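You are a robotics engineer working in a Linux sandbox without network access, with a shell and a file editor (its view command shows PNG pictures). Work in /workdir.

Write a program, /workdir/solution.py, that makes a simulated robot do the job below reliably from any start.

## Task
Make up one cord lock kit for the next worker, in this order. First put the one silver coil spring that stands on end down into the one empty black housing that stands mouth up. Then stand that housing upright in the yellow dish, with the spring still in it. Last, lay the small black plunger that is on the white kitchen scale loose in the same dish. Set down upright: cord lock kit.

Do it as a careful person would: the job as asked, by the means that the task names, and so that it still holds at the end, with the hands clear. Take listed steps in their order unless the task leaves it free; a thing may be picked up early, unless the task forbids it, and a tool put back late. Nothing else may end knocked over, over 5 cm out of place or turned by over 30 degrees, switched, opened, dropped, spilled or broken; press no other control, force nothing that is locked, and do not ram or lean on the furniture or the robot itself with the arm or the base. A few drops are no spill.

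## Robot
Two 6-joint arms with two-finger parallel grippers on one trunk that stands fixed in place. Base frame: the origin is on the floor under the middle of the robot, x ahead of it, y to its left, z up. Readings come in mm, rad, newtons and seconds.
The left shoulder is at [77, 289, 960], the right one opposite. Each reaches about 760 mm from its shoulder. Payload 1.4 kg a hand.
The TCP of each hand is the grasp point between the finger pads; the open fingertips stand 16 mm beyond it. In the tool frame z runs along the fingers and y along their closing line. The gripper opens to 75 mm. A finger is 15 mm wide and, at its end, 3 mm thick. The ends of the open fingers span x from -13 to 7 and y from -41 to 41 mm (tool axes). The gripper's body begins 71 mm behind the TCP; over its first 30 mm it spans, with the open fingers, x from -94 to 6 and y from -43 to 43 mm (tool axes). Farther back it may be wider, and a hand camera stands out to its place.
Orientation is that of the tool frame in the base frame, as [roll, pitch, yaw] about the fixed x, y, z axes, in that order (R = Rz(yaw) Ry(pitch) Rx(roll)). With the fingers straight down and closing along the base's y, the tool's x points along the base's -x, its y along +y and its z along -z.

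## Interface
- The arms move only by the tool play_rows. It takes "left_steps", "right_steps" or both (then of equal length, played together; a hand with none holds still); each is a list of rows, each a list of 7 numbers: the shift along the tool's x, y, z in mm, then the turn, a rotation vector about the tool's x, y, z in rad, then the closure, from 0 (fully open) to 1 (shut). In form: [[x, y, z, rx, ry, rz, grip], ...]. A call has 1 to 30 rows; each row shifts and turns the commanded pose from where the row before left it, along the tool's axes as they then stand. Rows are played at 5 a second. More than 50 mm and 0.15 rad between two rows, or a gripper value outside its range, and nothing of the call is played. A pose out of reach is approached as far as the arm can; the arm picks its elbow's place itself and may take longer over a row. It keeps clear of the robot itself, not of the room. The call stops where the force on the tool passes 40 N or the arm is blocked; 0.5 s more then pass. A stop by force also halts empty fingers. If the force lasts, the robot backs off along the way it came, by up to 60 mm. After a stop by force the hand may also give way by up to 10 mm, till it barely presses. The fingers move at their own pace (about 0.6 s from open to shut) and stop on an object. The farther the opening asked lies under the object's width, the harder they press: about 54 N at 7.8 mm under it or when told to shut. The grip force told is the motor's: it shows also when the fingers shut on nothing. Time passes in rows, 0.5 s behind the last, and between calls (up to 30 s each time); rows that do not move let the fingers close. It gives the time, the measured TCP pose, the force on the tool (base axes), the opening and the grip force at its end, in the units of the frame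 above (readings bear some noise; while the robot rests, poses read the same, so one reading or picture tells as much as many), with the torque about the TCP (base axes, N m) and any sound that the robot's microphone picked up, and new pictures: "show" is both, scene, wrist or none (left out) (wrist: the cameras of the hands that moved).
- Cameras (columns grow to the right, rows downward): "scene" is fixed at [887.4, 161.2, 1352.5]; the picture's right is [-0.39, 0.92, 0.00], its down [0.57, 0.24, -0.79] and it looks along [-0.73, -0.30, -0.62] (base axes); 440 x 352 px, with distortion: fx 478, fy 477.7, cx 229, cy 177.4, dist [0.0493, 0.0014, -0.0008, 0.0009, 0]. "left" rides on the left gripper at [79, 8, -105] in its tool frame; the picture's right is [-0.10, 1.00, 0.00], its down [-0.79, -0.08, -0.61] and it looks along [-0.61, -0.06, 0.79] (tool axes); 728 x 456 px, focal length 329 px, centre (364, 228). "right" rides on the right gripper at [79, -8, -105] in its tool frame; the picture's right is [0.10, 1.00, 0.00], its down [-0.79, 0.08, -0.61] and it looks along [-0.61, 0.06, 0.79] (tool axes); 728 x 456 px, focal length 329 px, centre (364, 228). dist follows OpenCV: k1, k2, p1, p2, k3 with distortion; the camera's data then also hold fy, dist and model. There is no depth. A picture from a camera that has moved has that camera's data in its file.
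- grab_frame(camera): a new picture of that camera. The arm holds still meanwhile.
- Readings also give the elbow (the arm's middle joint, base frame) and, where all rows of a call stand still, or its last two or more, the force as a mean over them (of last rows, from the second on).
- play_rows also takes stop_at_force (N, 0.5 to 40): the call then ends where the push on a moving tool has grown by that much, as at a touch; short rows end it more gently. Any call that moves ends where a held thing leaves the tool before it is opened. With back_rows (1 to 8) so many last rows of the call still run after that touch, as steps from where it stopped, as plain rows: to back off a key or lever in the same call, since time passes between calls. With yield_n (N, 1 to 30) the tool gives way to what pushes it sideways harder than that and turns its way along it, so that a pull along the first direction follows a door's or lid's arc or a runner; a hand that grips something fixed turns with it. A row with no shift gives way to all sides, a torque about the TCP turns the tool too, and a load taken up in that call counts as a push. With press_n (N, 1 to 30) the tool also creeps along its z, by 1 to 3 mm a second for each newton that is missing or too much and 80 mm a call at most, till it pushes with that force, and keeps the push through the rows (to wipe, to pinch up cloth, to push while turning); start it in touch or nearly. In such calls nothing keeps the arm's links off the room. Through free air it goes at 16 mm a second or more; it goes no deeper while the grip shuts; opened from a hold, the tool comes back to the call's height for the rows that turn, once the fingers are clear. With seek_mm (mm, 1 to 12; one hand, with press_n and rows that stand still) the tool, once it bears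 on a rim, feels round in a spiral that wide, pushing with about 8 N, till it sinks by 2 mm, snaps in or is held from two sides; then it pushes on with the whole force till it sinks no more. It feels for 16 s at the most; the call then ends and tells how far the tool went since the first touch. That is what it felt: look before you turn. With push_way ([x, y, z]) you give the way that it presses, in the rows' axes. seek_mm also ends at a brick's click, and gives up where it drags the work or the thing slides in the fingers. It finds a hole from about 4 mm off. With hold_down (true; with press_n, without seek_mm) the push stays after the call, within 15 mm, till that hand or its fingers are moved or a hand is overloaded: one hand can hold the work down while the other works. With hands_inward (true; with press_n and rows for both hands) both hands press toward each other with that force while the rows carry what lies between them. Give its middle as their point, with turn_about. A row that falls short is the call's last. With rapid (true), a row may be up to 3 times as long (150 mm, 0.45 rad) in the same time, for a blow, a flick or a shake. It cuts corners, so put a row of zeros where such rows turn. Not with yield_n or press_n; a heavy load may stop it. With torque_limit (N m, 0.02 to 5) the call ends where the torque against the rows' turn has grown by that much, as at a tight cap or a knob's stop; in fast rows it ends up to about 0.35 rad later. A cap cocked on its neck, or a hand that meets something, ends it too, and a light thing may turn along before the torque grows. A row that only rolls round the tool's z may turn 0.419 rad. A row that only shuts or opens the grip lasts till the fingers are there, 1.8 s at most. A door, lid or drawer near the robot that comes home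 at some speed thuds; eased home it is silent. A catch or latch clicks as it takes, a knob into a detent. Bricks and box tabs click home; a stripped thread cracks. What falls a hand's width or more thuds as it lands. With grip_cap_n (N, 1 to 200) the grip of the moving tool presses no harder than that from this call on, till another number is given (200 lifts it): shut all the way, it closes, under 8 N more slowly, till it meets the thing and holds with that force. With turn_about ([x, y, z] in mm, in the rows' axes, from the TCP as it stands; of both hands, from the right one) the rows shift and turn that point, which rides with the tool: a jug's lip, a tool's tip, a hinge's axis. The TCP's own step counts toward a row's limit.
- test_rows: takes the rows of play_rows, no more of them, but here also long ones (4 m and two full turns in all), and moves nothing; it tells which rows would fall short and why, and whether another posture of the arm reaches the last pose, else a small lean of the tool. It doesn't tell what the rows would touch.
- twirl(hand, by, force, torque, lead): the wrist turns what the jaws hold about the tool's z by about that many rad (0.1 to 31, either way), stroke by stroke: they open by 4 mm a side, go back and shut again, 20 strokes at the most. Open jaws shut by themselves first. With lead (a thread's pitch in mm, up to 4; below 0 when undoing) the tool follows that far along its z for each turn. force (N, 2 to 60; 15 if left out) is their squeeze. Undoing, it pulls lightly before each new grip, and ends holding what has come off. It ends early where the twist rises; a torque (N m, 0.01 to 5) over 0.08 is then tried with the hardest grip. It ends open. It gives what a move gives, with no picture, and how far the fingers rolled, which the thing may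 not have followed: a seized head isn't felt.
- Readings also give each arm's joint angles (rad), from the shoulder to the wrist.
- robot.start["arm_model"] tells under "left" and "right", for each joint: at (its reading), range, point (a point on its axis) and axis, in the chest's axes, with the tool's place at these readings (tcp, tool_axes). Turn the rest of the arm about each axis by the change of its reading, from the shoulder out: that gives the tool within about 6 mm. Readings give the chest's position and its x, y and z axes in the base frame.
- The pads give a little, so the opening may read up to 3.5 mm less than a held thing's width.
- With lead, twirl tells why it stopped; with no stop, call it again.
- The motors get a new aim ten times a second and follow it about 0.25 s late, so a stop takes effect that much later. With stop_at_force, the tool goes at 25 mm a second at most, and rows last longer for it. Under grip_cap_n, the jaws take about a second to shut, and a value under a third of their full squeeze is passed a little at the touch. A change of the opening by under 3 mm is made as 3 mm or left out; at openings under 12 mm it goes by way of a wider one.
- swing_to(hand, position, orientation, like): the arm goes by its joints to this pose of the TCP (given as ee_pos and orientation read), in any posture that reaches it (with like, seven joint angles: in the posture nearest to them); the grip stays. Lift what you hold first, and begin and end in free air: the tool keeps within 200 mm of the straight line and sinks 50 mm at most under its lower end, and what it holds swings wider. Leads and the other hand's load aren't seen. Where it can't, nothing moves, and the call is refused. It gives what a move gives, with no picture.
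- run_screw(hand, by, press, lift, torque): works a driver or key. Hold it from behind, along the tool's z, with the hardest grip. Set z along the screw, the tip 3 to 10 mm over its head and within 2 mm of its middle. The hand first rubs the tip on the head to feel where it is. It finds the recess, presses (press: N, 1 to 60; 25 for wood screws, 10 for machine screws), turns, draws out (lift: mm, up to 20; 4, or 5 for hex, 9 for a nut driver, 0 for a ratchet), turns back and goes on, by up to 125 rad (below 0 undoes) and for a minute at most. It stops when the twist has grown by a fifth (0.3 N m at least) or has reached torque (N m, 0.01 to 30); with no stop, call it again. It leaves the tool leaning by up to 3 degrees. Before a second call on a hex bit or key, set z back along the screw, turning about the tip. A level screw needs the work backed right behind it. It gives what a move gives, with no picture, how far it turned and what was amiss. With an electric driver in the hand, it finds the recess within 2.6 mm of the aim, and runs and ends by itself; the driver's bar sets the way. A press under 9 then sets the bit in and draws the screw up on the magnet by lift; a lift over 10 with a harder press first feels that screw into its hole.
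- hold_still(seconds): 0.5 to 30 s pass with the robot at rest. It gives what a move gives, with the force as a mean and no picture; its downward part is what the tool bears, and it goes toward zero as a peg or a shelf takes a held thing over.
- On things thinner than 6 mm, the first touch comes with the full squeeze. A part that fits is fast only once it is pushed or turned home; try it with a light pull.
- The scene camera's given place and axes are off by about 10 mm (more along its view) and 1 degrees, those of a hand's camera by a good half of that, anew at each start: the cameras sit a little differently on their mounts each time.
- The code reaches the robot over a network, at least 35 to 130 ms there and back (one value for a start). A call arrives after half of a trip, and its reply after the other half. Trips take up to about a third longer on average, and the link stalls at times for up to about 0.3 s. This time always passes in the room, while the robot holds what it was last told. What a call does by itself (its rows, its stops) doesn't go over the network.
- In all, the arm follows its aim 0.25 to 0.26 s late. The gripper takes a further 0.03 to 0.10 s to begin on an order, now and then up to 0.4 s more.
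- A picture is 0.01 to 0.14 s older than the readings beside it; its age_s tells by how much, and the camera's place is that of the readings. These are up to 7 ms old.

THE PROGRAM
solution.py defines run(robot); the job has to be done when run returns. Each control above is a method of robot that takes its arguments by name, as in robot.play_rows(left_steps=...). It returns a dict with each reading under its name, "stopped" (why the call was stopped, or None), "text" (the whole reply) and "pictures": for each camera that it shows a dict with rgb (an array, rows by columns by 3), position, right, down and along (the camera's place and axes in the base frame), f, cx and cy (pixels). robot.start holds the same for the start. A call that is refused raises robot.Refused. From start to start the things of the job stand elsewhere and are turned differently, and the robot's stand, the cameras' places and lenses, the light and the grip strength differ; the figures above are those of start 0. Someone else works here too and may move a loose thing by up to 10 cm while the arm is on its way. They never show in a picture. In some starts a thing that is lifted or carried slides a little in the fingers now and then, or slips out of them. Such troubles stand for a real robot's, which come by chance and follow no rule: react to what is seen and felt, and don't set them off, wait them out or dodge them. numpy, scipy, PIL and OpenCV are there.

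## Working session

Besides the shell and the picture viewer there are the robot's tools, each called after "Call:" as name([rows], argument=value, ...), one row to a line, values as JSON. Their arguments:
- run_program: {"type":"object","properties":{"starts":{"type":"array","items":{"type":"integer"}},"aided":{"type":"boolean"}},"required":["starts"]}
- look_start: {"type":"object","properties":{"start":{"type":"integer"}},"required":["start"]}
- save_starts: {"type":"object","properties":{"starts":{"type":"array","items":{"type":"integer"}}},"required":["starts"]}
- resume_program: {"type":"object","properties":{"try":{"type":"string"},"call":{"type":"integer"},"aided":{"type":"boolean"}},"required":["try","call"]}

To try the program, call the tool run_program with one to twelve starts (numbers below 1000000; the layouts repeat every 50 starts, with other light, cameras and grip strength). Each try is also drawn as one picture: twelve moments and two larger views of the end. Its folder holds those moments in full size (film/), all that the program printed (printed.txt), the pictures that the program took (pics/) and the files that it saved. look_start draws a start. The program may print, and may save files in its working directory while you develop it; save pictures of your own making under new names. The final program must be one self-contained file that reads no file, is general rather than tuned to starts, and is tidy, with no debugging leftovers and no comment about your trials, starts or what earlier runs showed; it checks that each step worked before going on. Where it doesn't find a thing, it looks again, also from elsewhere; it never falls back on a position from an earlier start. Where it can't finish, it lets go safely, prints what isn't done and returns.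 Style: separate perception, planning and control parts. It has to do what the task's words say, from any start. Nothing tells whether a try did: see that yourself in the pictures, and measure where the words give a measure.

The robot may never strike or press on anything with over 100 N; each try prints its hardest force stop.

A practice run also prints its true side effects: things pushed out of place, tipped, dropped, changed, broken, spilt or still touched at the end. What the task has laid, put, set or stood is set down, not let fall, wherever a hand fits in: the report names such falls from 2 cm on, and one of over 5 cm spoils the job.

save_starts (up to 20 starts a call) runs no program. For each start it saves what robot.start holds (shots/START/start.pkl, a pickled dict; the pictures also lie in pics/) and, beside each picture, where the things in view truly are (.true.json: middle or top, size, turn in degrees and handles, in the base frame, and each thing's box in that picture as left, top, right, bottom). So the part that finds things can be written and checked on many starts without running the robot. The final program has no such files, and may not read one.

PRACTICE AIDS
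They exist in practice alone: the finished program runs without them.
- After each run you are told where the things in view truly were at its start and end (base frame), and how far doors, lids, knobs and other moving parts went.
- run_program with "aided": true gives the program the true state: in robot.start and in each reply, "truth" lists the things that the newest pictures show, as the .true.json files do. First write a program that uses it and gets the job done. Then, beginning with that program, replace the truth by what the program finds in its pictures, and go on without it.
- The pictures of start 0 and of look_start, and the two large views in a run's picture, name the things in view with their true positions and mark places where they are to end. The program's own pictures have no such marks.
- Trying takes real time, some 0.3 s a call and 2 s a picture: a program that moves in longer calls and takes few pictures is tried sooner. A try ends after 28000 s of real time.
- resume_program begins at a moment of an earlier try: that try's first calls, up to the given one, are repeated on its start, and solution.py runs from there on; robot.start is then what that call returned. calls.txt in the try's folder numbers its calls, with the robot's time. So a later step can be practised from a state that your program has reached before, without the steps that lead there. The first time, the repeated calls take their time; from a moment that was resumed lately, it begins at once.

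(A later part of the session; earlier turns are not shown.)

```bash
cd /workdir && cat src/d_plan.py src/e_arm.py
```

```text
# ---------------------------------------------------------------- planning

class Trouble(Exception):
    """A step that could not be done."""


CAMERA = np.array([79.0, 0.0, -105.0])
CARRY_HEIGHT, OVER_ALL, LONGEST_PULL = 45.0, 215.0, 41.0
PITCHES = np.radians(np.arange(0, 49, 3))
WIDTHS = {"spring": 5.0, "housing": 11.0, "plunger": 10.0}
SPRING_WAYS = [(swing, 18.0) for swing in np.radians([0, 25, -25, 50, -50, 75, -75, 100, -100])]
HOUSING_WAYS = [(0.0, 25.0)]
PLUNGER_WAYS = [(0.0, 23.0)], [(0.96, 31.0), (-0.96, 31.0), (np.pi / 2, 33.0)]


def box(x, y, z):
    return np.array(np.meshgrid(x, y, z)).reshape(3, -1).T


def hand_points(opening):
    """Points on the fingers, the gripper's body and the camera, in the tool frame."""
    depths = np.array([16, 11, 6, 1, -4, -12, -20, -32, -45, -68])
    thick = np.interp(-depths, [-16, 4, 45, 68], [3, 6.5, 27, 31])
    back = np.interp(-depths, [-16, 4, 68], [-5, -23, -70])
    one = np.vstack([np.c_[6 + (back - 6) * k, thick * j, depths] for k, j in ((0, 0), (0, 1), (0.5, 0.8), (1, 0), (1, 0.5))])
    return np.vstack([finger(one, -1, opening), finger(one, 1, opening),
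                      box([6, -44, -94], [-43, 0, 43], [-71, -101]), CAMERA + box([-12, 12], [-22, 0, 22], [-14, 8])])


def clearance(world, points, names):
    """How near the points come to these things, in mm."""
    nearest = 100.0
    for thing in (world.things[name] for name in names if name in world.things):
        x, y, z = ((points - world.place(thing)) @ turn(thing.pose[2] * UP)).T
        if thing.name == "dish":
            radius = np.hypot(x, y)
            inner = ((z - DISH_FLOOR) * 23 - (radius - 32) * 30) / np.hypot(23, 30)
            gap = np.where((radius < 55) & (z < DISH_RIM), inner,
                           np.hypot(np.maximum(np.abs(radius - 57.5) - 2.5, 0), np.maximum(z - DISH_RIM, 0)))
        else:
            half, top = {"scale": (np.array(SCALE_SIZE) / 2, SCALE_TOP), "spring": ((3, 3), SPRING_LENGTH),
                         "housing": ((9.5, 6), HOUSING_TOP), "plunger": ((10, 6), PLUNGER_HEIGHT)}[thing.name]
            gap = np.linalg.norm(np.maximum([np.abs(x) - half[0], np.abs(y) - half[1], z - top], 0), axis=0)
        nearest = min(nearest, gap.min())
    return nearest


class Grasp:
    """A hand's hold on a thing: a point of the tool lies at some height over the thing's foot."""

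    def __init__(self, hand, name, yaw, pitch, opening):
        self.hand, self.name, self.yaw, self.pitch, self.opening = hand, name, yaw, pitch, opening
        lean = np.sin(pitch)
        self.point, self.height = {
            "spring": (np.array([0.5 + 5 * lean, 0.0, TIP]), 10.5 + (5.5 - 5 * lean) * lean),
            "housing": (np.array([0.0, 0.0, 9.0]), 16.0),
            "plunger": (np.array([0.5 + 4 * lean, 0.0, 13.5]), 0.6 + 2.5 * np.cos(pitch) + (5.5 - 4 * lean) * lean),
        }[name]

    def pose(self, foot, yaw=None):
        R = tool_axes(self.yaw if yaw is None else yaw, self.pitch)
        return foot + self.height * UP - R @ self.point, R

    def room(self, world, foot, yaw=None, names=None, opening=None):
        """The hand's clearance from the other things with the held one's foot at a place."""
        p, R = self.pose(foot, yaw)
        names = names or set(world.things) - {self.name, world.support(foot)[0]}
        return clearance(world, p + hand_points(opening or self.opening) @ R.T, names)

    def reaches(self, world, foot, yaw=None):
        p, R = self.pose(foot, yaw)
        lift = max(world.table + CARRY_HEIGHT + 5 - foot[2], 30)
        bend = np.interp(self.pitch, PITCHES[[-5, -1]], [0.6, 0.35])
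        return all(world.kinematics[self.hand].posture(p + z * UP, R, bend=bend) is not None for z in (0.0, lift))


def facing(yaw, bearing):
    """The two headings along an axis, the one nearer to the bearing first."""
    near = bearing + wrap(yaw - bearing, np.pi)
    return near, near - np.sign(near - bearing) * np.pi


def nearest_hands(world, *places):
    return sorted(HANDS, key=lambda hand: max(world.kinematics[hand].distance(p) for p in places))


def look_pose(world, hand, target, distance, swing=0.0, pitch=0.0, roll=0.0, lead=0.0, least_height=50.0):
    """A pose from which the camera sees target about that far beyond the fingertips.

    With lead (rad) the target shows that far clear of the fingers.
    """
    kinematics = world.kinematics[hand]
    camera = world.mounts[hand][0] + world.errors[hand][World.SHIFT]
    sight = turn([0, lead, 0]) @ unit(np.array([6.0, 0, TIP]) - camera)
    for more in np.radians(np.arange(0, 61, 4)):
        for farther in (0, 40, 80):
            for yaw in kinematics.bearing(target) + swing * np.array([1, 0.5]):
                R = tool_axes(yaw, pitch + more) @ turn([roll, 0, 0])
                p = target - R @ (camera + sight * (141 + distance + farther))
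                low = (p + hand_points(75) @ R.T)[:, 2].min()
                if pitch + more < 0.8 and low > world.table + least_height and kinematics.posture(p, R) is not None:
                    return p, R
    return None


def holds(world, hands, name, ways, least_room=3.0):
    """The holds on a thing that are in reach and clear of the others, the steepest first.

    Each way is a turn from the thing's own axis and the opening that it needs.
    """
    thing = world.things[name]
    foot = world.place(thing)
    for pitch in PITCHES:
        for hand in hands:
            bearing = world.kinematics[hand].bearing(foot)
            for swing, opening in ways:
                for yaw in [bearing + swing] if name == "spring" else facing(thing.pose[2] + swing, bearing):
                    grasp = Grasp(hand, name, yaw, pitch, opening)
                    room = min(grasp.room(world, foot, opening=width) for width in (opening, WIDTHS[name]))
                    if abs(yaw - bearing) < 1.9 and room > least_room and grasp.reaches(world, foot):
                        yield grasp


def off_line(world, hand):
    """By how much the housing's long side is turned from the line to that hand's shoulder."""
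    housing = world.things["housing"]
    return wrap(housing.pose[2] - world.kinematics[hand].bearing(housing.pose), np.pi)


def plan_turn(world, hand):
    """A hold with which the housing can be turned on its spot into line with that hand's arm, and the heading."""
    foot = world.place(world.things["housing"])
    for holder in sorted(HANDS, key=lambda other: other != hand):
        for grasp in holds(world, [holder], "housing", HOUSING_WAYS):
            yaw = facing(world.kinematics[hand].bearing(foot), world.kinematics[holder].bearing(foot))[0]
            if all(grasp.room(world, foot, y) > 2 and grasp.reaches(world, foot, y) for y in np.linspace(yaw, grasp.yaw, 4)):
                return grasp, yaw
    return None


def plan_spring(world, hand):
    """A hold on the spring that also reaches the housing's mouth."""
    mouth = world.place(world.things["housing"]) + HOUSING_TOP * UP
    for least_room in (6.0, 1.5):
        for grasp in holds(world, [hand], "spring", SPRING_WAYS, least_room):
            if grasp.reaches(world, mouth - 10 * UP, world.kinematics[hand].bearing(mouth)):
                return grasp
    return None


def dish_floor(world):
    return world.place(world.things["dish"]) + DISH_FLOOR * UP


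def housing_spot(world, grasp):
    """Where in the dish the housing is stood, to one side, and the hand's heading there."""
    bearing = world.kinematics[grasp.hand].bearing(dish_floor(world))
    return dish_floor(world) + turn(bearing * UP) @ [-4 - 14 * np.sin(grasp.pitch), -14.0, 0], bearing


def serves_dish(world, hand, pitch):
    grasp = Grasp(hand, "housing", 0.0, pitch, 0.0)
    return grasp.reaches(world, *housing_spot(world, grasp))


def plan_housing(world, hands):
    """A hold on the housing with which it can be stood in the dish."""
    return next((grasp for grasp in holds(world, hands, "housing", HOUSING_WAYS)
                 if grasp.reaches(world, *housing_spot(world, grasp))), None)


def plunger_spot(world, grasp):
    """The place in the dish and the heading at which a held plunger is laid farthest from all, or None."""
    floor = dish_floor(world)
    bearing, options = world.kinematics[grasp.hand].bearing(floor), []
    if not grasp.reaches(world, floor - 22 * heading(bearing), bearing):
        return None
    opening = grasp.opening - 6
    for lift in (1.0, 8.0):
        for spot in floor + np.vstack([ring(radius, lift, count) for radius, count in ((22, 24), (18, 16), (14, 8))]):
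            for yaw in bearing + np.radians([0, 20, -20]):
                room = min(grasp.room(world, spot, yaw, ["housing"], opening) - 3,
                           grasp.room(world, spot + 3 * UP, yaw, ["dish", "scale"], opening) + 2,
                           clearance(world, spot + ring(10.0, 3, 12), ["housing"]) - 3)
                options.append((room - abs(yaw - bearing), spot, yaw))
        for room, spot, yaw in sorted(options, key=lambda option: -option[0]):
            if room > 2 and grasp.reaches(world, spot, yaw):
                return spot, yaw
    return None


def plan_plunger(world):
    """A hold on the plunger with which it can be laid in the dish: across its width where that can be."""
    hands = nearest_hands(world, dish_floor(world))
    return next((grasp for ways in PLUNGER_WAYS for grasp in holds(world, hands, "plunger", ways)
                 if plunger_spot(world, grasp)), None)


def plan_pull(world, longest):
    """A hand, its pose astride the dish's near rim, and a short pull that brings the dish nearer."""
    dish = world.place(world.things["dish"])
    body = dish + np.vstack([SHAPES["dish"], ring(54.0, SCALE_TOP)])
    others, options = set(world.things) - {"dish"}, []
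    for hand in HANDS:
        kinematics = world.kinematics[hand]
        bearing = kinematics.bearing(dish)
        toward_scale = np.sign(np.cross(heading(bearing), world.place(world.things["scale"]) - dish)[2])
        for pitch in PITCHES:
            R = tool_axes(bearing, pitch) @ turn([0, 0, -toward_scale * np.pi / 2])
            p = dish + DISH_RIM * UP - (DISH_RADIUS - 2) * heading(bearing) - 6 * R[:, 2]
            if kinematics.posture(p, R) is None or clearance(world, p + hand_points(30) @ R.T, others) < 4:
                continue
            for way in bearing + np.radians(np.arange(120, 241, 15)):
                for length in longest * np.array([1, 0.75, 0.5]):
                    if min(clearance(world, body + k * length * heading(way), others) for k in (0.5, 1)) > 5:
                        options.append((kinematics.distance(dish + length * heading(way)), hand, p, R, length * heading(way)))
            break
    return min(options, key=lambda option: option[0])[1:] if options else None


# ---------------------------------------------------------------- control: one arm

class Arm:
    """Moves a hand to true poses, making up for the calibrated errors and the joints' friction."""

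    FRICTION = np.array([0.003, 0.012, 0.007, 0.005, 0.005, 0.005])
    FINEST = np.array([0.0015, 0.0008, 0.001, 0.002, 0.004, 0.004])
    SHAKE = np.outer(np.linspace(1.5, 0.3, 24) * np.cos(np.arange(24) * 2 * np.pi / 3),
                     [0.005, 0.016, -0.016, 0.013, 0.007, 0.007])
    ALL, IN_PLANE, LAST = np.array([[1, 1, 1, 1, 1, 1], [0, 1, 1, 1, 0, 0], [0, 0, 0, 0, 0, 1]], bool)

    def __init__(self, robot, hand, world):
        self.robot, self.hand, self.world = robot, hand, world
        self.kinematics = world.kinematics[hand]
        self.bias, self.play, self.droop = np.zeros((3, 6))
        self.read(robot.start)
        self.start_afresh()
        self.closure, self.held = 0.0, None

    def start_afresh(self):
        """Take the arm to be commanded to where it is."""
        self.aim, self.way, self.settled = self.joints.copy(), np.zeros(6), np.zeros(6)
        self.command = self.kinematics.forward(self.aim)

    def read(self, reply):
        self.reply, self.opening = reply, reply[self.hand + "_width"]
        R = Rotation.from_euler("xyz", reply[self.hand + "_orientation"]).as_matrix()
        near = np.array(reply[self.hand + "_joint angles"])[Kinematics.JOINTS]
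        p = np.array(reply[self.hand + "_ee_pos"], float)
        self.joints = self.kinematics.inverse(p, R, near, -0.1, -0.1)[0] + self.bias

    def error(self, joints):
        return self.world.joint_errors(self.hand, self.kinematics.gravity(joints)) + self.play

    def pose(self):
        return self.kinematics.forward(self.joints + self.error(self.joints))

    def foot(self):
        """Where the held thing's foot is."""
        p, R = self.pose()
        return p + R @ self.held.foot

    def look(self):
        self.reply = {**self.reply, **self.robot.grab_frame(camera=self.hand)}
        view = self.world.view(self.hand, self.reply, self.play)
        self.bias = self.bias + 0.5 * (view.joints - self.joints)
        self.joints, self.play = view.joints, view.play
        return view

    def move(self, p, R, pace=35.0, settle=None, tolerance=5.0):
        """Go straight to a pose, by pace mm a row; with settle, precisely and by those joints alone."""
        start, axes = self.pose()
        spin = rotvec(axes.T @ R)
        count = int(np.ceil(max(np.linalg.norm(p - start) / pace, np.linalg.norm(spin) / 0.11, 1)))
        if np.linalg.norm(p - start) > 60:
            self.play = np.zeros(6)
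        q, path = self.joints, []
        for share in np.arange(1, count + 1) / count:
            true, miss = self.kinematics.inverse(start + share * (p - start), axes @ turn(share * spin),
                                                 q + self.error(q), 0.08, 0.2)
            q = true - self.error(true)
            path.append(q)
        if miss > tolerance:
            raise Trouble(f"the {self.hand} hand can't reach {np.round(p)}")
        if settle is None:
            self.follow(path)
        else:
            self.settle(path, settle)
        dbg("  mv", self.hand[0], len(path), settle is not None, "lag", (self.aim - self.joints) * 1e3, "miss", (self.pose()[0] - p) @ turn(self.kinematics.bearing(p) * UP))  #DBG

    def shift(self, by, pace=35.0, settle=None, tolerance=5.0):
        p, R = self.pose()
        self.move(p + by, R, pace, settle, tolerance)

    def carry(self, place, R, pace, settle=None):
        """Take the held thing's foot to a place."""
        self.move(place - R @ self.held.foot, R, pace, settle)

    def sidestep(self, by):
        """Move the fingertips along their closing line with the last joint alone, which is the finest."""
        lever = self.kinematics.jacobian(self.joints)[:3, 5] @ self.kinematics.forward(self.joints)[1][:, 1]
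        self.settle([self.joints + self.LAST * by / lever], self.LAST)

    def follow(self, path):
        """Play a path of joint readings. Each joint's aim leads it by its friction."""
        before, way, last, aims = self.joints, self.way, self.joints, []
        short = np.abs(path[-1] - before).max() < 0.2
        for q in path:
            moves = np.abs(q - last) > self.FINEST
            way, last = np.where(moves, np.sign(q - last), way), np.where(moves, q, last)
            aims.append(last + np.where(short & (way == self.way), self.aim - before, self.droop + way * self.FRICTION))
        self.send(aims)
        self.way = way

    def settle(self, path, joints):
        """Play a path with a dying tremor, which leaves the joints in the middle of their friction's dead band."""
        aims = np.vstack([path, path[-1] + self.SHAKE, path[-1]]) + self.droop
        self.send(np.where(joints, aims, self.aim))
        self.way, self.settled = np.where(joints, 0.0, self.way), self.settled + joints
        self.droop = self.droop + joints * (self.aim - self.joints - self.droop) / np.minimum(self.settled + 0.5, 5)

    def send(self, aims, **options):
        rows = []
        for aim in aims:
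            shift, spin = self.step_to(aim)
            parts = 1 + int(max(np.linalg.norm(shift) / 46, np.linalg.norm(spin) / 0.14))
            rows += [self.row_to(q) for q in np.linspace(self.aim, aim, parts + 1)[1:]]
            self.aim = aim
        rows.append([0.0] * 6 + [self.closure])
        for first in range(0, len(rows), 30):
            self.read(self.robot.play_rows(**{self.hand + "_steps": rows[first:first + 30]}, **options))
            if self.reply["stopped"] or "out of reach" in self.reply["text"]:
                self.start_afresh()
                raise Trouble(f"the {self.hand} arm was stopped: {self.reply['stopped'] or 'out of reach'}")
        if self.held and self.opening < 3:
            raise Trouble(f"the {self.held.name} is not in the hand")

    def step_to(self, q):
        (p, R), (to, axes) = self.command, self.kinematics.forward(q)
        return R.T @ (to - p), rotvec(R.T @ axes)

    def row_to(self, q):
        """The next row, in round figures that the robot follows exactly."""
        (p, R), (shift, spin) = self.command, self.step_to(q)
        shift, spin = np.round(shift, 1), np.radians(np.round(np.degrees(spin), 2))
        self.command = p + R @ shift, R @ turn(spin)
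        return [*map(float, shift), *map(float, spin), self.closure]

    def spread(self, opening):
        """Set empty fingers to an opening with the next move."""
        if not self.held:
            self.closure = 1 - opening / 75

    def open(self, opening):
        self.held = None
        self.spread(opening)
        self.send([self.aim])

    def grip(self, force):
        self.closure = 1.0
        self.send([self.aim] * 2, grip_cap_n=force)

    def rise(self, height):
        """Go straight up till the fingertips are that high over the table."""
        p, R = self.pose()
        missing = self.world.table + height - (p + TIP * R[:, 2])[2]
        if missing > 6:
            self.shift(missing * UP, 20, tolerance=np.inf)

    def travel(self, p, R, height=58.0):
        """Go to a pose, passing at least that high over the table."""
        self.rise(height)
        lack = self.world.table + height - (p + TIP * R[:, 2])[2]
        if lack > 6:
            self.move(p + lack * UP, R, tolerance=np.inf)
        self.move(p, R)

    def park(self):
        side = np.sign(self.kinematics.shoulder[1])
        self.travel(np.r_[self.kinematics.shoulder[:2] + [220, side * 90], self.world.table + 240], tool_axes(side * 0.3), 100)
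```

```bash
cd /workdir && cat src/f_job.py | head -330
```

```text
# ---------------------------------------------------------------- control: looking

class Lookout:
    """Moves the hands' cameras about to calibrate them and to find things."""

    CALIBRATION_VIEWS = ((190, 0, 12, 0), (150, -45, 0, 0), (110, -45, 20, 10), (100, 0, 5, -12), (150, 45, 0, 0),
                         (110, 40, 20, 0), (150, 0, 30, 12), (120, -20, 8, 0), (120, 20, 15, -8), (170, -30, 5, 8))
    SWEEP = ((380, 170), (560, 170), (520, -20), (380, 350))
    AROUND = np.array([(0, 0), (-70, 60), (-70, -60), (70, 0)])

    def __init__(self, robot):
        self.robot, self.world = robot, World(robot.start)
        self.arms = {hand: Arm(robot, hand, self.world) for hand in HANDS}
        self.first_views = [View(robot.start["pictures"]["scene"])] + [self.world.view(hand, robot.start) for hand in HANDS]
        self.active, self.calibrated = None, set()

    def place(self, name):
        return self.world.place(self.world.things[name])

    def activate(self, hand):
        """That arm, with the other one out of its way."""
        for other in HANDS:
            if other != hand and self.active in (None, other):
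                self.arms[other].park()
        self.active = hand
        return self.arms[hand]

    def use(self, hand):
        if hand not in self.calibrated:
            self.calibrate(hand)
        return self.activate(hand)

    def overviews(self, hands, near=None):
        """Sets of wide views from high up: of the surroundings of a place, or else of the whole table."""
        if near is None:
            yield self.first_views
        for hand in hands:
            side = 1 if hand == "left" else -1
            for x, y in np.array(self.SWEEP) * [1, side] if near is None else near[:2] + self.AROUND:
                pose = look_pose(self.world, hand, np.array([x, y, self.world.table]), 240, lead=0.3, least_height=OVER_ALL)
                if pose is not None:
                    self.activate(hand).travel(*pose, OVER_ALL)
                    yield [self.arms[hand].look()]
        if self.active and not self.arms[self.active].held:
            self.arms[self.active].park()
        yield [View(self.robot.grab_frame(camera="scene")["pictures"]["scene"])]

    def calibrate(self, hand):
        """Look at the scale from several poses, with the fingers standing out against it."""
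        world = self.world
        if "scale" in world.things and self.calibrate_over_scale(self.activate(hand)):
            return
        for views in self.overviews(HANDS):
            for pose in (locate_scale(view, world.table) for view in views):
                if pose is not None:
                    world.expect("scale", pose, pose[2])
                    if self.calibrate_over_scale(self.activate(hand)):
                        return
        raise Trouble("the scale was not found")

    def calibrate_over_scale(self, arm):
        world, good, fingers = self.world, 0, [0, 0]
        for k, (distance, *angles) in enumerate(self.CALIBRATION_VIEWS):
            pose = look_pose(world, arm.hand, self.place("scale") + SCALE_TOP * UP, distance, *np.radians(angles), -0.06)
            if pose is None:
                continue
            arm.spread((50, 34, 60)[k % 3])
            arm.travel(*pose, 100)
            view = arm.look()
            view.finger_edges = find_fingers(view, 12 if min(fingers) else 40)
            for edges in view.finger_edges:
                fingers[int(edges.points[0, 1] > 0)] += 1
            edges = find_scale(view, world.table, world.things["scale"].pose)
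            if edges is not None:
                world.note(view, "scale", edges, 20 if good > 1 else 80)
                good += 1
            world.adjust(view, 4)
            dbg("cal", arm.hand, k, good, fingers, world.things["scale"].pose, world.table)  #DBG
            if good >= 7 and min(fingers) >= 3 or k >= 3 and not good:
                break
        if good >= 3 and min(fingers) >= 1:
            self.calibrated.add(arm.hand)
        return arm.hand in self.calibrated

    def sight(self, arm, name, within=130.0):
        """Take a picture and find a thing within some mm of where it was; tells whether it was found."""
        world, view = self.world, arm.look()
        place = self.place(name)
        if name == "dish":
            edges = find_dish(view, world.table, place)
        elif name == "plunger":
            scale = world.support(place)[0] == "scale" and find_scale(view, world.table, world.things["scale"].pose)
            if scale:
                world.note(view, "scale", scale, 15)
            edges = find_plunger(view, place, within, world.dark_things())
        else:
            edges = find_upright(view, name, place, within)
        if edges is not None:
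            dbg("see", name, edges.place - place, round(np.degrees(edges.yaw)), getattr(view, "dbg", 0), *(["glint", float(glint_in_mouth(view, edges.place, edges.yaw))] if name == "housing" else []))  #DBG
            world.note(view, name, edges, 15 if name == "dish" else 8)
        else: dbg("see", name, "NOT FOUND", getattr(view, "dbg", 0))  #DBG
        world.adjust(view)
        self.view = view
        return edges is not None

    def inspect(self, arm, name, within=130.0):
        """Look at a thing from afar and then from near; tells whether it is there."""
        arm.spread(40)
        views = [(110, 0), (90, 0.4), (90, -0.4)] if name == "dish" else [(100, 0), (45, 0.7), (45, -0.7), (45, 0)]
        found = 0
        for k, (distance, swing) in enumerate(views):
            if k == 0 and self.world.things[name].seen and name != "dish":
                distance = 60
            pose = look_pose(self.world, arm.hand, self.place(name) + 20 * UP, distance, swing, lead=0.15)
            if pose is None:
                continue
            arm.travel(*pose)
            found += self.sight(arm, name, within)
            if found >= 2 and self.world.things[name].seen >= (2 if name == "dish" else 3) or k == 1 and not found:
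                break
        return min(found, self.world.things[name].seen) >= 2

    def spring_inside(self, arm):
        """Look steeply into the housing along its long side, from where its cord hole doesn't glint."""
        for distance, swing in ((45, 0.0), (80, 0.3), (80, -0.3)):
            swing += off_line(self.world, arm.hand)
            pose = look_pose(self.world, arm.hand, self.place("housing") + 20 * UP, distance, swing, lead=0.3)
            if pose is None:
                continue
            arm.travel(*pose)
            if self.sight(arm, "housing"):
                place, yaw = self.place("housing"), self.world.things["housing"].pose[2]
                along = abs(unit((self.view.camera.p - place) * [1, 1, 0]) @ heading(yaw)) > 0.75
                if along and glint_in_mouth(self.view, place, yaw) > 1.45:
                    return True
        return False

    def leads(self, name, views):
        """Places where these views may show a thing, likeliest first."""
        table = self.world.table
        if name == "dish":
            return [edges.place for edges in (find_dish(view, table) for view in views) if edges is not None]
        found = [spot for view in views for spot in spots(view, table, name == "spring")]
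        return [place for _, place in sorted(found, key=lambda spot: -spot[0])
                if place[0] > 200 and self.world.support(place)[0] != "scale"]

    def locate(self, name, hand=None):
        """Find a thing from near: where it was last, else by following the leads in wider views."""
        world, tried = self.world, []
        last = self.place(name) if name in world.things else None
        if last is not None and self.inspect(self.use(hand or self.hand_for(last)), name):
            return
        for views in self.overviews([hand] if hand else HANDS if last is None else [self.active], last):
            for place in self.leads(name, views)[:4]:
                chosen = hand or self.hand_for(place)
                if (world.kinematics[chosen].distance(place) > (800 if name == "dish" else 660)
                        or any(np.linalg.norm(place - p) < 25 for p in tried)
                        or last is not None and np.linalg.norm(place - last) > 200):
                    continue
                tried.append(place)
                arm = self.use(chosen)
                world.expect(name, place)
                if self.inspect(arm, name, 70):
                    return
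        world.things.pop(name, None)
        raise Trouble(f"the {name} was not found")

    def hand_for(self, place):
        if self.active and self.world.kinematics[self.active].distance(place) < 600:
            return self.active
        return nearest_hands(self.world, place)[0]


# ---------------------------------------------------------------- control: the job

class Held:
    """A thing between the fingers: its foot's place and its axes in the tool frame."""

    def __init__(self, name, foot, axes):
        self.name, self.foot, self.axes = name, foot, axes


class Job(Lookout):
    GRIP_FORCE = {"spring": 9, "housing": 14, "plunger": 12}
    LEAST_WIDTH = {"spring": 3.5, "housing": 7.5, "plunger": 6.0}

    def __init__(self, robot):
        super().__init__(robot)
        self.inserted = self.loaded = False
        self.pull_left = LONGEST_PULL

    def take(self, grasp):
        """Close in on a thing from above, looking as the hand comes down, and grip it."""
        world, name, arm = self.world, grasp.name, self.use(grasp.hand)
        thing, unseen = world.things[name], 0
        arm.spread(grasp.opening)
        p, R = grasp.pose(self.place(name))
        arm.travel(p + 40 * UP, R)
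        for height in (22, 9, 0, None, None, None):
            unseen = 0 if self.sight(arm, name) else unseen + 1
            if world.things[name] is not thing or unseen > 1 and height is not None:
                raise Trouble(f"the {name} is no longer where it was")
            p, R = grasp.pose(self.place(name))
            p = p + (2.0 * UP if name == "plunger" else 0)
            miss = p - arm.pose()[0]
            if height is None: dbg("take", name, "miss", miss @ turn(grasp.yaw * UP))  #DBG
            if height is None and (np.abs(miss @ turn(grasp.yaw * UP)) < [1.5, 0.8, 1.5]).all():
                break
            arm.move(p + (height or 0) * UP, R, 4, arm.ALL)
        if name == "plunger":
            arm.shift((miss[2] - 2.5) * UP, 1, arm.IN_PLANE)
            self.sight(arm, name)
            dbg("take", name, "miss", grasp.pose(self.place(name))[0] - arm.pose()[0])  #DBG
        p, R = arm.pose()
        held = Held(name, R.T @ (self.place(name) - p) * [1, 0, 1], R.T @ turn(thing.pose[2] * UP))
        arm.grip(self.GRIP_FORCE[name])
        dbg("gripped", name, arm.opening, arm.reply[arm.hand + "_finger_force"], held.foot)  #DBG
        if arm.opening < self.LEAST_WIDTH[name]:
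            arm.open(grasp.opening)
            raise Trouble(f"the grip missed the {name}")
        arm.held = held
        del world.things[name]
        return arm

    def lift(self, arm):
        arm.shift((self.world.table + CARRY_HEIGHT - arm.foot()[2]) * UP, 10, tolerance=15)
        arm.look(); tru(arm)  #DBG

    def set_down(self, arm, place, R, opening, feel=True):
        """Lower the held thing to a place and on till it bears, let go and draw the hand up."""
        arm.carry(place + 8 * UP, R, 6, arm.ALL)
        arm.carry(place, R, 4)
        for depth in (3, 6, 9) if feel else ():
            dbg("set", arm.foot() - place)  #DBG
            if (arm.foot() - place)[2] > 6.5 - depth:
                break
            arm.shift(-3 * UP)
        held, foot, axes = arm.held, arm.foot(), arm.pose()[1] @ arm.held.axes
        dbg("set", foot - place); arm.look(); tru(arm)  #DBG
        arm.open(opening)
        arm.look(); tru(arm)  #DBG
        self.world.expect(held.name, foot, np.arctan2(axes[1, 0], axes[0, 0]))
        arm.shift(30 * UP, 8)

    def line_up_housing(self, hand):
        """Turn the housing on its spot till its long side points along that hand's arm."""
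        plan = plan_turn(self.world, hand)
        if plan is None:
            raise Trouble("the housing is out of reach")
        grasp, yaw = plan
        dbg("TURN", grasp.hand, np.degrees([grasp.pitch, yaw - grasp.yaw]))  #DBG
        if grasp.hand != self.active:
            self.locate("housing", grasp.hand)
        arm = self.take(grasp)
        place, R = np.r_[arm.foot()[:2], self.world.table], tool_axes(yaw, grasp.pitch)
        arm.shift(9 * UP, 5)
        arm.carry(place + 9 * UP, R, 8)
        self.set_down(arm, place, R, 22)
        self.locate("housing", hand)

    def spring_into_housing(self):
        world = self.world
        self.locate("spring")
        hand = nearest_hands(world, self.place("spring"), self.place("housing"))[0]
        if hand != self.active:
            self.locate("spring", hand)
            self.locate("housing", hand)
        if abs(off_line(world, hand)) > 0.2:
            self.line_up_housing(hand)
        grasp = plan_spring(world, hand)
        if grasp is None:
            raise Trouble("the spring is out of reach")
        dbg("SPRING", grasp.hand, np.degrees([grasp.pitch, off_line(world, hand)]))  #DBG
        arm = self.take(grasp)
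        self.lift(arm)
        for _ in range(4):
            if self.insert(arm, self.over_housing(arm, grasp)):
                return
        raise Trouble("the spring did not go into the housing")

    def over_housing(self, arm, grasp):
        """Carry the held spring to over the housing, wherever that now is; gives the hand's axes."""
        world = self.world
        for _ in range(3):
            housing = world.things["housing"]
            R = tool_axes(facing(housing.pose[2], arm.kinematics.bearing(housing.pose))[0], grasp.pitch)
            arm.carry(np.r_[housing.pose[:2], world.table + CARRY_HEIGHT], R, 22)
            if not self.sight(arm, "housing"):
                self.locate("housing", arm.hand)
            elif world.things["housing"] is housing:
                return R
        raise Trouble("the housing doesn't stay in view")

    def insert(self, arm, R):
        """Lower the held spring into the mouth and let go of it there; tells whether it went in."""
        self.mouth_seen = False
        for hover in (12, 6, 6, 6, 6):
            arm.carry(self.place("housing") + (HOUSING_TOP + hover) * UP, R, 4, arm.ALL)
            along, across, height = self.aim_spring(arm)
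            if height < 9 and abs(along) < 2.0 and abs(across) < 1.2:
                break
        for _ in range(3):
            if abs(across) > 0.2:
                arm.sidestep(across)
                along, across, height = self.aim_spring(arm)
        for stage, depth in enumerate((3.5, 8.0, 8.0) if self.mouth_seen else ()):
            outward = heading(arm.kinematics.bearing(arm.foot()))
            arm.shift(-along * outward - (height + depth) * UP, 2.0, arm.IN_PLANE)
            along, across, height = self.aim_spring(arm)
            if height < (-6.5, -6.5, -4.5)[stage] and abs(along) < 1.8:
                arm.open(15)
                self.inserted = True
                arm.look(); tru(arm)  #DBG
                arm.shift(30 * UP, 8)
                return True
            if stage and height > -3.5:
                break
        arm.shift((12 - height) * UP, 3)
        return False

    def aim_spring(self, arm):
        """The mouth's offset from under the spring, along and across, and the spring's height over it."""
        world, view = self.world, arm.look()
        slide = spring_slide(view, arm.held.foot, arm.held.axes)
        dbg("  slide", slide)  #DBG
        mask = np.zeros(view.grey.shape, np.uint8)
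        fill_hull(mask, view.tool_camera.project(arm.held.foot + SHAPES["spring"] @ arm.held.axes.T))
        clear = view.clear * (1 - cv2.dilate(mask, disc(3)))
```

```bash
cd /workdir && cat src/f_job.py | tail -n +331; cat src/dev_tail.py; cat build.py ed.py lg.sh
```

```text
        edges = trace_mouth(view, self.place("housing"), world.things["housing"].pose[2], clear)
        dbg("  mouth", None if edges is None else (edges.place - self.place("housing"), len(edges.points)))  #DBG
        if edges is not None:
            world.note(view, "housing", edges, 8)
            self.mouth_seen = True
        world.adjust(view)
        R = arm.pose()[1]
        miss = self.place("housing") + HOUSING_TOP * UP - arm.foot()
        dbg("aim", np.array([miss @ unit(R[:, 0] * [1, 1, 0]), miss @ unit(R[:, 1] * [1, 1, 0]), -miss[2]])); tru(arm)  #DBG
        return miss @ unit(R[:, 0] * [1, 1, 0]), miss @ unit(R[:, 1] * [1, 1, 0]), -miss[2]

    def draw_dish_nearer(self, hand, p, R, pull):
        """Take the dish by its near rim and slide it a little toward the robot."""
        dbg("PULL", hand, pull)  #DBG
        arm, dish = self.use(hand), self.world.things["dish"]
        rim = p - self.place("dish")
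        arm.spread(32)
        arm.travel(p - 45 * R[:, 2], R)
        for back in (30, 0):
            if not self.sight(arm, "dish") or self.world.things["dish"] is not dish:
                raise Trouble("the dish is no longer where it was")
            arm.move(self.place("dish") + rim - back * R[:, 2], R, 8, arm.ALL)
        arm.look(); tru(arm)  #DBG
        arm.open(9)
        arm.look(); tru(arm); dbg(arm.opening)  #DBG
        arm.shift(pull, 5)
        arm.look(); tru(arm)  #DBG
        arm.open(32)
        arm.shift(-30 * R[:, 2], 8)
        before = self.place("dish")
        self.world.expect("dish", before + pull)
        self.locate("dish", hand)
        self.pull_left -= np.linalg.norm(self.place("dish") - before)
        tru(arm); dbg("left", self.pull_left)  #DBG

    def over_dish(self, arm, grasp, spot_for):
        """Carry the held thing to over its spot in the dish; gives that spot and the hand's axes."""
        for _ in range(3):
            dish, found = self.world.things["dish"], spot_for(self.world, grasp)
            if found is None:
                break
            spot, R = found[0], tool_axes(found[1], grasp.pitch)
            arm.carry(np.r_[spot[:2], self.world.table + CARRY_HEIGHT], R, 22)
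            tru(arm)  #DBG
            before = self.place("dish")
            if not self.sight(arm, "dish"):
                self.locate("dish", arm.hand)
            elif self.world.things["dish"] is dish:
                return spot + self.place("dish") - before, R
        raise Trouble("no spot in the dish is in reach")

    def housing_into_dish(self):
        world = self.world
        self.locate("dish")
        hands = nearest_hands(world, self.place("dish"))
        if not serves_dish(world, hands[0], PITCHES[-2]):
            plan = plan_pull(world, self.pull_left) if self.pull_left > 10 else None
            if plan is not None:
                return self.draw_dish_nearer(*plan)
            if not serves_dish(world, hands[0], PITCHES[-1]):
                raise Trouble("the dish is out of reach")
        grasp = plan_housing(world, hands)
        if grasp is None:
            return self.line_up_housing(hands[0])
        dbg("HOUSING", grasp.hand, np.degrees([grasp.pitch, off_line(world, grasp.hand)]))  #DBG
        if grasp.hand != self.active:
            self.locate("dish", grasp.hand)
        self.locate("housing", grasp.hand)
        grasp = plan_housing(world, [grasp.hand]) or grasp
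        arm = self.take(grasp)
        self.lift(arm)
        self.set_down(arm, *self.over_dish(arm, grasp, housing_spot), 21)

    def plunger_into_dish(self):
        grasp = plan_plunger(self.world)
        if grasp is None:
            raise Trouble("no hand reaches both the plunger and the dish")
        dbg("PLUNGER", grasp.hand, np.degrees(grasp.pitch), grasp.opening)  #DBG
        if grasp.hand != self.active:
            self.locate("plunger", grasp.hand)
        arm = self.take(grasp)
        self.lift(arm)
        self.set_down(arm, *self.over_dish(arm, grasp, plunger_spot), arm.opening + 7, False)

    def in_dish(self, name):
        return self.world.support(self.place(name))[0] == "dish"

    def next_step(self):
        """Look at how the work stands; gives the step to do, or None if all is done."""
        self.locate("housing")
        if self.inserted and not self.loaded:
            self.inserted = self.loaded = self.spring_inside(self.arms[self.active])
        if not self.loaded:
            return self.spring_into_housing
        if not self.in_dish("housing"):
            return self.housing_into_dish
        if "plunger" not in self.world.things:
            self.world.expect("plunger", self.place("scale"))
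        self.locate("plunger")
        return None if self.in_dish("plunger") else self.plunger_into_dish

    def work(self):
        for _ in range(9):
            try:
                step = self.next_step()
                if step is None:
                    return
                step()
            except Trouble as trouble:
                dbg("TROUBLE", trouble); print(len(_REC), trouble)  #DBG
                arm = self.arms[self.active]
                arm.look(); tru(arm)  #DBG
                if arm.held or "not found" in str(trouble):
                    return
        print("Not done")


def run(robot):
    job = Job(robot)
    job.work()
    job.arms[job.active].park()
import sys,re
src=''.join(open(f'/workdir/src/{f}.py').read() for f in ('a_geom','b_see','b2_things','c_world','d_plan','e_arm','f_job'))
if 'final' in sys.argv: src=''.join(l for l in src.splitlines(True) if '#DBG' not in l and 'view.dbg' not in l)
else: src+=open('/workdir/dev_tail.py').read()
open('/workdir/solution.py','w').write(src)
def sub(f,a,b,n=1):
    f='/workdir/src/'+f+'.py';s=open(f).read(); assert a in s,(f,a); open(f,'w').write(s.replace(a,b,n))
def cut(f,a,b,new):
    f='/workdir/src/'+f+'.py';s=open(f).read(); i=s.index(a); j=s.index(b,i+1) if b else len(s); open(f,'w').write(s[:i]+new+s[j:])
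#!/bin/bash
# lg.sh run from to [pattern-to-drop]
awk -v a=$2 -v b=$3 '{n=substr($1,2,length($1)-2)+0; if(n>=a&&n<=b)print}' runs/$1/dbg.txt | grep -vE "${4:-  mv |cal }" | sed -E 's/ +/ /g; s/\.0([] ])/\1/g; s/ D\[[^]]*\] y[^ ]* t[^ ]*//; s/ P\[[^]]*\] y[^ ]* t90//' | cut -c1-170cat: src/dev_tail.py: No such file or directory
```

```bash
cd /workdir && cat dev_tail.py; cat vw.py lib.py mkexp.py; ls runs; cat e2.py
```

```text
import pickle, traceback
np.set_printoptions(suppress=True, linewidth=250, precision=1, floatmode="fixed", legacy="1.25")
_LINES, _REC = [], []
def dbg(*a):
    _LINES.append("[%d] " % len(_REC) + " ".join("%.2f" % x if isinstance(x, float) else str(x) for x in a))
def tru(arm):
    T = {t["name"]: t for t in arm.reply.get("truth", [])}
    out = []
    for n, k in (("yellow dish", "D"), ("coil spring", "S"), ("cord lock housing with spring", "H"), ("cord lock plunger", "P")):
        if n in T: out.append("%s%s y%s t%s" % (k, np.array(T[n].get("centre", T[n].get("top"))), T[n].get("yaw"), T[n].get("tilt")))
    if out: dbg("    truth", *out)
class _Rec:
    def __init__(s, robot):
        s.robot, s.start, s.Refused = robot, robot.start, robot.Refused
    def __getattr__(s, name):
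        def call(**kw):
            r = getattr(s.robot, name)(**kw)
            c = dict(r); c["pictures"] = {k: dict(p, rgb=cv2.imencode(".png", p["rgb"])[1]) for k, p in (r.get("pictures") or {}).items()}
            _REC.append((name, kw, c))
            return r
        return call
_main = run
def run(robot):
    try:
        _main(_Rec(robot))
    except Exception:
        print(traceback.format_exc()[-900:])
    open("dbg.txt", "w").write("\n".join(_LINES) + "\n")
    pickle.dump((robot.start, _REC), open("rec.pkl", "wb"))
# usage: vw.py run calls... : crops around the fingertips
import sys
from replay import *
run=sys.argv[1]; calls=[int(a) for a in sys.argv[2:] if a.isdigit()]
opt=dict(a.split('=') for a in sys.argv[2:] if '=' in a)
w=int(opt.get('w',50));k=int(opt.get('k',3));n=int(opt.get('n',4));gam=float(opt.get('g',.6))
ims=[]
for i,h,r in views(run):
    if i in calls or (i+1 in calls and 0):
        p=r['pictures'][h]; rgb=p['rgb']
        cx,cy=int(opt.get('x',364)),int(opt.get('y',205))
        a=cv2.copyMakeBorder(rgb,400,400,400,400,0)[cy-w+400:cy+w+400,cx-w+400:cx+w+400]
        im=cv2.resize((255*(a[:,:,::-1]/255.)**gam).astype(np.uint8),None,fx=k,fy=k,interpolation=cv2.INTER_CUBIC)
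        cv2.putText(im,str(i),(2,14),0,.5,(0,255,255),1); ims.append(im)
while len(ims)%n: ims.append(0*ims[0])
cv2.imwrite('m.png',np.vstack([np.hstack(ims[i:i+n]) for i in range(0,len(ims),n)]))
import pickle,json,glob,sys,time
for _f in ('a_geom','b_see','b2_things','c_world','d_plan'): exec(compile(open(f'/workdir/src/{_f}.py').read(),_f,'exec'),globals())
np.set_printoptions(suppress=True,linewidth=220,precision=2)
def loadlog(p):
    L=pickle.load(open(p+'/log.pkl','rb'));return L,{t['name']:t for t in L[0][2].get('truth',[])}
def truth(s):
    T={}
    for f in sorted(glob.glob(f'shots/{s}/pics/*.true.json')):
        J=json.load(open(f)); J=J if isinstance(J,list) else J.get('things',J)
        for t in J: T.setdefault(t['name'],t)
    return T
def shot(s): return pickle.load(open(f'shots/{s}/start.pkl','rb'))
def ctr(t): return np.array(t.get('centre',t.get('top')),float)
class Plot:
    def __init__(s,xl,yl,title='',w=400,h=260,gx=None,gy=None):
        s.xl,s.yl,s.w,s.h=xl,yl,w,h;s.im=np.full((h,w,3),255,np.uint8)
        for g,l,ax in((gx,xl,0),(gy,yl,1)):
            if g:
                for t in np.arange(np.ceil(l[0]/g)*g,l[1],g):
                    a,b=(s.px(t,yl[0]),s.px(t,yl[1])) if ax==0 else (s.px(xl[0],t),s.px(xl[1],t))
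                    cv2.line(s.im,a,b,(0,0,0) if abs(t)<1e-9 else (220,220,220),1);cv2.putText(s.im,'%g'%round(t,3),(a[0]+2,a[1]-2),0,.35,(90,90,90),1)
        cv2.putText(s.im,title,(30,14),0,.5,(0,0,0),1);cv2.rectangle(s.im,(0,0),(w-1,h-1),(0,0,0))
    def px(s,x,y): return int((x-s.xl[0])/(s.xl[1]-s.xl[0])*s.w),int((s.yl[1]-y)/(s.yl[1]-s.yl[0])*s.h)
    def dots(s,x,y,c=(255,0,0)):
        for a,b in zip(x,y): cv2.circle(s.im,s.px(a,b),1,c,-1)
def sheet(ims,n,out='m.png'):
    ims=[getattr(i,'im',i) for i in ims]
    while len(ims)%n: ims.append(0*ims[0])
    cv2.imwrite(out,np.vstack([np.hstack(ims[i:i+n]) for i in range(0,len(ims),n)]))
def zoom(v,u,w=36,k=3,gam=.6,marks=(),text=''):
    x0,y0=int(u[0])-w,int(u[1])-w
    a=cv2.copyMakeBorder(v.rgb,300,300,300,300,0)[max(y0+300,0):,max(x0+300,0):][:2*w,:2*w]
    if a.shape[:2]!=(2*w,2*w): a=np.zeros((2*w,2*w,3))
    im=cv2.resize((255*(a[:,:,::-1]/255.)**gam).astype(np.uint8),None,fx=k,fy=k,interpolation=cv2.INTER_CUBIC)
    for uv,c in marks:
        for p in np.atleast_2d(uv): cv2.circle(im,tuple(np.round((p-[x0,y0])*k*8-4).astype(int)),6,c,-1,shift=3)
    cv2.putText(im,text,(2,12),0,.45,(0,255,255),1)
    return im
import sys
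src=''.join(open(f'/workdir/src/{f}.py').read() for f in ('a_geom','b_see','b2_things','c_world','d_plan','e_arm','f_job'))
open('solution.py','w').write(src+open(sys.argv[1]).read()+open('dev_tail.py').read())
012_start0
012_start18
012_start9
013_start0
013_start18
013_start9
014_start0
014_start18
014_start4
015_start11
015_start13
015_start15
015_start16
015_start17
015_start2
015_start25
015_start9
016_start1
016_start10
016_start11
016_start15
016_start16
016_start17
016_start3
016_start5
016_start6
016_start7
016_start8
016_start9
017_start1
017_start12
017_start16
017_start17
017_start5
017_start6
017_start7
017_start8
018_start1
018_start12
018_start16
018_start8
def run(robot):
    W=World(robot.start);rs=np.random.RandomState(1);out=[]
    arms={h:Arm(robot,h,W) for h in HANDS}
    arms['left'].park()
    for h in HANDS:
        a=arms[h];K=a.kinematics;sg=1 if h=='left' else -1
        for dist,pitch in((330,0),(400,0),(460,0),(530,21)):
            b=-sg*.45;p=np.r_[K.shoulder[:2],0]+dist*heading(b)+[0,0,835];R=tool_axes(b,np.radians(pitch))
            a.move(p+20*UP,R);a.move(p,R,4,a.ALL);a.move(p+3*UP,R,4,a.ALL)
            for rep in range(2):
              for m in range(7):
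                a.move(p+np.r_[rs.uniform(-2,2,2),0],R,4,a.ALL)
                p0,R0=a.pose();to=p0-(6 if m<6 else 9.5)*UP
                def path(n):
                    return np.array([K.inverse(p0+s*(to-p0),R0,a.joints,0.08,0.2)[0] for s in np.arange(1,n+1)/n])
                sh=a.SHAKE[0]/1.5;keep=lambda aims:np.where(a.IN_PLANE,aims+a.droop,a.aim)
                wave=lambda n,amp:np.outer(amp*np.cos(np.arange(n)*2*np.pi/3),sh)
                if m==0: a.send(keep(path(3)))
                elif m==1: a.follow(list(path(3)))
                elif m in(2,3,4,5):
                    amp,n=((1.,10),(1.,9),(1.5,10),(1.5,9))[m-2];P=path(n);a.send(keep(np.vstack([P+wave(n,amp),P[-1]])))
                else:
                    P=path(15);a.send(keep(np.vstack([P+wave(15,1.5),P[-1]+a.SHAKE,P[-1]])))
                e=(a.pose()[0]-to)@turn(b*UP);out.append([sg,dist,m,*e])
        a.park()
    np.save('e2.npy',np.array(out))
```

```bash
cd /workdir && ls runs/017*; for r in runs/017*; do echo $r; grep -nE "aim|slide|mouth" $r/dbg.txt | head -40; done | cut -c1-150 | head -220
```

```text
runs/017_start1:
calls.txt
dbg.txt
film
film.png
printed.txt
rec.pkl
solution.py

runs/017_start12:
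calls.txt
dbg.txt
film
film.png
printed.txt
rec.pkl
solution.py

runs/017_start16:
calls.txt
dbg.txt
film
film.png
printed.txt
rec.pkl
solution.py

runs/017_start17:
calls.txt
dbg.txt
film
film.png
printed.txt
rec.pkl
solution.py

runs/017_start5:
calls.txt
dbg.txt
film
film.png
printed.txt
rec.pkl
solution.py

runs/017_start6:
calls.txt
dbg.txt
film
film.png
printed.txt
rec.pkl
solution.py

runs/017_start7:
calls.txt
dbg.txt
film
film.png
printed.txt
rec.pkl
solution.py

runs/017_start8:
calls.txt
dbg.txt
film
film.png
printed.txt
rec.pkl
solution.py
runs/017_start1
85:[79]   slide -0.94
86:[79]   mouth (array([ 0.6, -0.7,  0.0]), 28)
87:[79] aim [ 0.5 -0.6 11.7]
90:[81]   slide -2.02
91:[81]   mouth (array([ 0.1, -0.2,  0.0]), 21)
92:[81] aim [ 0.5 -0.5  6.7]
94:[83]   slide -2.01
95:[83]   mouth (array([-0.2,  0.4,  0.0]), 22)
96:[83] aim [ 1.0 -0.0  6.3]
99:[86]   slide -4.47
100:[86]   mouth None
101:[86] aim [ 4.4  0.6 -0.8]
104:[89]   slide -10.87
105:[89]   mouth None
106:[89] aim [-0.0 -0.0 -7.9]
runs/017_start12
92:[84]   slide -1.67
93:[84]   mouth (array([ 0.5, -0.3,  0.0]), 27)
94:[84] aim [ 0.7 -0.7 12.4]
97:[86]   slide -1.89
98:[86]   mouth (array([ 0.2, -0.5,  0.0]), 17)
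99:[86] aim [-0.8 -0.7  6.1]
101:[88]   slide -1.67
102:[88]   mouth (array([-0.2,  0.3,  0.0]), 17)
103:[88] aim [-1.1 -0.3  6.1]
105:[90]   slide -1.89
106:[90]   mouth (array([ 0.1, -0.5,  0.0]), 20)
107:[90] aim [-0.4 -0.1  7.3]
110:[93]   slide -7.19
111:[93]   mouth None
112:[93] aim [-2.7 -0.4 -5.8]
115:[95]   slide -2.95
116:[95]   mouth None
117:[95] aim [ 1.5  0.0 -8.2]
runs/017_start16
78:[72]   slide -1.12
79:[72]   mouth (array([ 1.0, -0.4, -0.0]), 34)
80:[72] aim [ 0.0 -0.7 11.1]
83:[74]   slide -1.33
84:[74]   mouth (array([ 0.3, -0.7, -0.0]), 22)
85:[74] aim [-0.7 -0.3  3.9]
87:[76]   slide -1.12
88:[76]   mouth (array([-0.3,  0.4, -0.0]), 21)
89:[76] aim [-1.0  0.4  4.0]
91:[78]   slide -1.12
92:[78]   mouth (array([-0.2,  0.0, -0.0]), 22)
93:[78] aim [-0.8 -0.3  4.1]
95:[80]   slide -1.33
96:[80]   mouth (array([ 0.1,  0.0, -0.0]), 23)
97:[80] aim [-0.5 -0.0  4.2]
100:[82]   slide -1.12
101:[82]   mouth (array([-2.7, -1.4, -0.0]), 21)
102:[82] aim [ 3.7 -0.0  1.2]
105:[85]   slide 4.61
106:[85]   mouth None
107:[85] aim [ 1.3 -0.3 -5.7]
110:[87]   slide -11.78
111:[87]   mouth None
112:[87] aim [ 0.7 -0.3 -5.1]
runs/017_start17
91:[82]   slide -0.47
92:[82]   mouth (array([1.6, 0.9, 0.0]), 19)
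93:[82] aim [-2.3 -0.7 10.3]
96:[84]   slide -0.47
97:[84]   mouth (array([-0.3, -1.6,  0.0]), 23)
98:[84] aim [ 2.0 -1.5  5.9]
101:[86]   slide -0.47
102:[86]   mouth (array([ 0.2, -0.0,  0.0]), 15)
103:[86] aim [-0.6 -0.9  4.5]
105:[88]   slide -0.47
106:[88]   mouth (array([-0.3, -0.1, -0.0]), 14)
107:[88] aim [-0.8 -0.0  4.5]
110:[91]   slide -3.67
111:[91]   mouth None
112:[91] aim [-0.6 -0.2 -4.9]
115:[93]   slide -0.46
116:[93]   mouth None
117:[93] aim [ 1.0 -0.0 -6.2]
120:[95]   slide -0.67
121:[95]   mouth None
122:[95] aim [ 2.0 -0.0 -6.2]
128:[100]   slide -0.69
129:[100]   mouth (array([-0.6,  0.3, -0.0]), 28)
130:[100] aim [ 0.5  0.2 12.7]
133:[102]   slide -0.26
134:[102]   mouth (array([1.0, 0.5, 0.0]), 16)
135:[102] aim [-1.1 -0.8  6.4]
137:[104]   slide -0.68
138:[104]   mouth (array([-1.7, -0.0,  0.0]), 26)
139:[104] aim [1.6 1.3 8.3]
141:[106]   slide -0.26
142:[106]   mouth (array([ 0.5, -0.3, -0.0]), 21)
143:[106] aim [ 0.7 -0.1  6.4]
146:[109]   slide -0.69
147:[109]   mouth None
148:[109] aim [ 0.7 -0.7 -2.9]
151:[111]   slide -5.84
152:[111]   mouth None
153:[111] aim [-0.6 -0.2 -9.3]
runs/017_start5
120:[112]   slide 0.78
121:[112]   mouth (array([0.2, 0.2, 0.0]), 28)
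122:[112] aim [-0.4  0.2 11.9]
125:[114]   slide 0.78
126:[114]   mouth (array([ 0.5, -0.5,  0.0]), 23)
127:[114] aim [ 0.7 -0.9  6.1]
129:[116]   slide 0.78
130:[116]   mouth (array([-0.5,  0.2,  0.0]), 19)
131:[116] aim [-0.9 -0.0  5.8]
134:[119]   slide -0.49
135:[119]   mouth None
136:[119] aim [ 0.6 -0.4 -3.4]
139:[121]   slide -11.13
140:[121]   mouth None
141:[121] aim [ -0.8  -0.2 -10.6]
runs/017_start6
88:[81]   slide 0.74
89:[81]   mouth (array([-0.7,  0.5,  0.0]), 26)
90:[81] aim [-0.4  0.9 11.3]
93:[83]   slide 0.74
94:[83]   mouth (array([-0.2,  0.2,  0.0]), 15)
95:[83] aim [-1.2  0.6  5.7]
97:[85]   slide 0.74
98:[85]   mouth (array([0.1, 0.2, 0.0]), 16)
99:[85] aim [-0.7 -0.0  5.8]
102:[88]   slide -0.84
103:[88]   mouth None
104:[88] aim [ 0.5 -0.4 -3.2]
107:[90]   slide -9.46
108:[90]   mouth None
109:[90] aim [ 1.1 -0.1 -7.9]
runs/017_start7
86:[79]   slide -2.18
87:[79]   mouth (array([-0.0, -0.1, -0.0]), 26)
88:[79] aim [ 0.5 -0.9 11.4]
91:[81]   slide -2.16
92:[81]   mouth (array([ 0.6, -1.1,  0.0]), 18)
93:[81] aim [ 0.1 -1.3  6.4]
96:[83]   slide -2.17
97:[83]   mouth (array([ 0.2,  0.3, -0.0]), 21)
98:[83] aim [ 0.8 -0.5  6.5]
100:[85]   slide -2.15
101:[85]   mouth (array([-0.1, -0.1, -0.0]), 18)
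102:[85] aim [-0.5 -0.1  6.8]
105:[88]   slide -4.25
106:[88]   mouth None
107:[88] aim [-0.9 -0.1 -2.7]
110:[90]   slide -10.00
111:[90]   mouth None
112:[90] aim [ 0.6 -0.6 -7.0]
runs/017_start8
85:[79]   slide -1.82
86:[79]   mouth (array([0.1, 0.6, 0.0]), 18)
87:[79] aim [-2.3  1.2 10.6]
90:[81]   slide -1.83
91:[81]   mouth (array([ 0.1, -0.4, -0.0]), 18)
92:[81] aim [-0.6  0.3  7.1]
94:[83]   slide -1.82
95:[83]   mouth (array([-0.1,  1.1, -0.0]), 13)
96:[83] aim [-1.7  0.1  5.5]
99:[86]   slide -4.28
100:[86]   mouth None
101:[86] aim [-2.0  0.3 -5.6]
104:[88]   slide -2.74
105:[88]   mouth None
106:[88] aim [ 0.1  0.1 -8.0]
```

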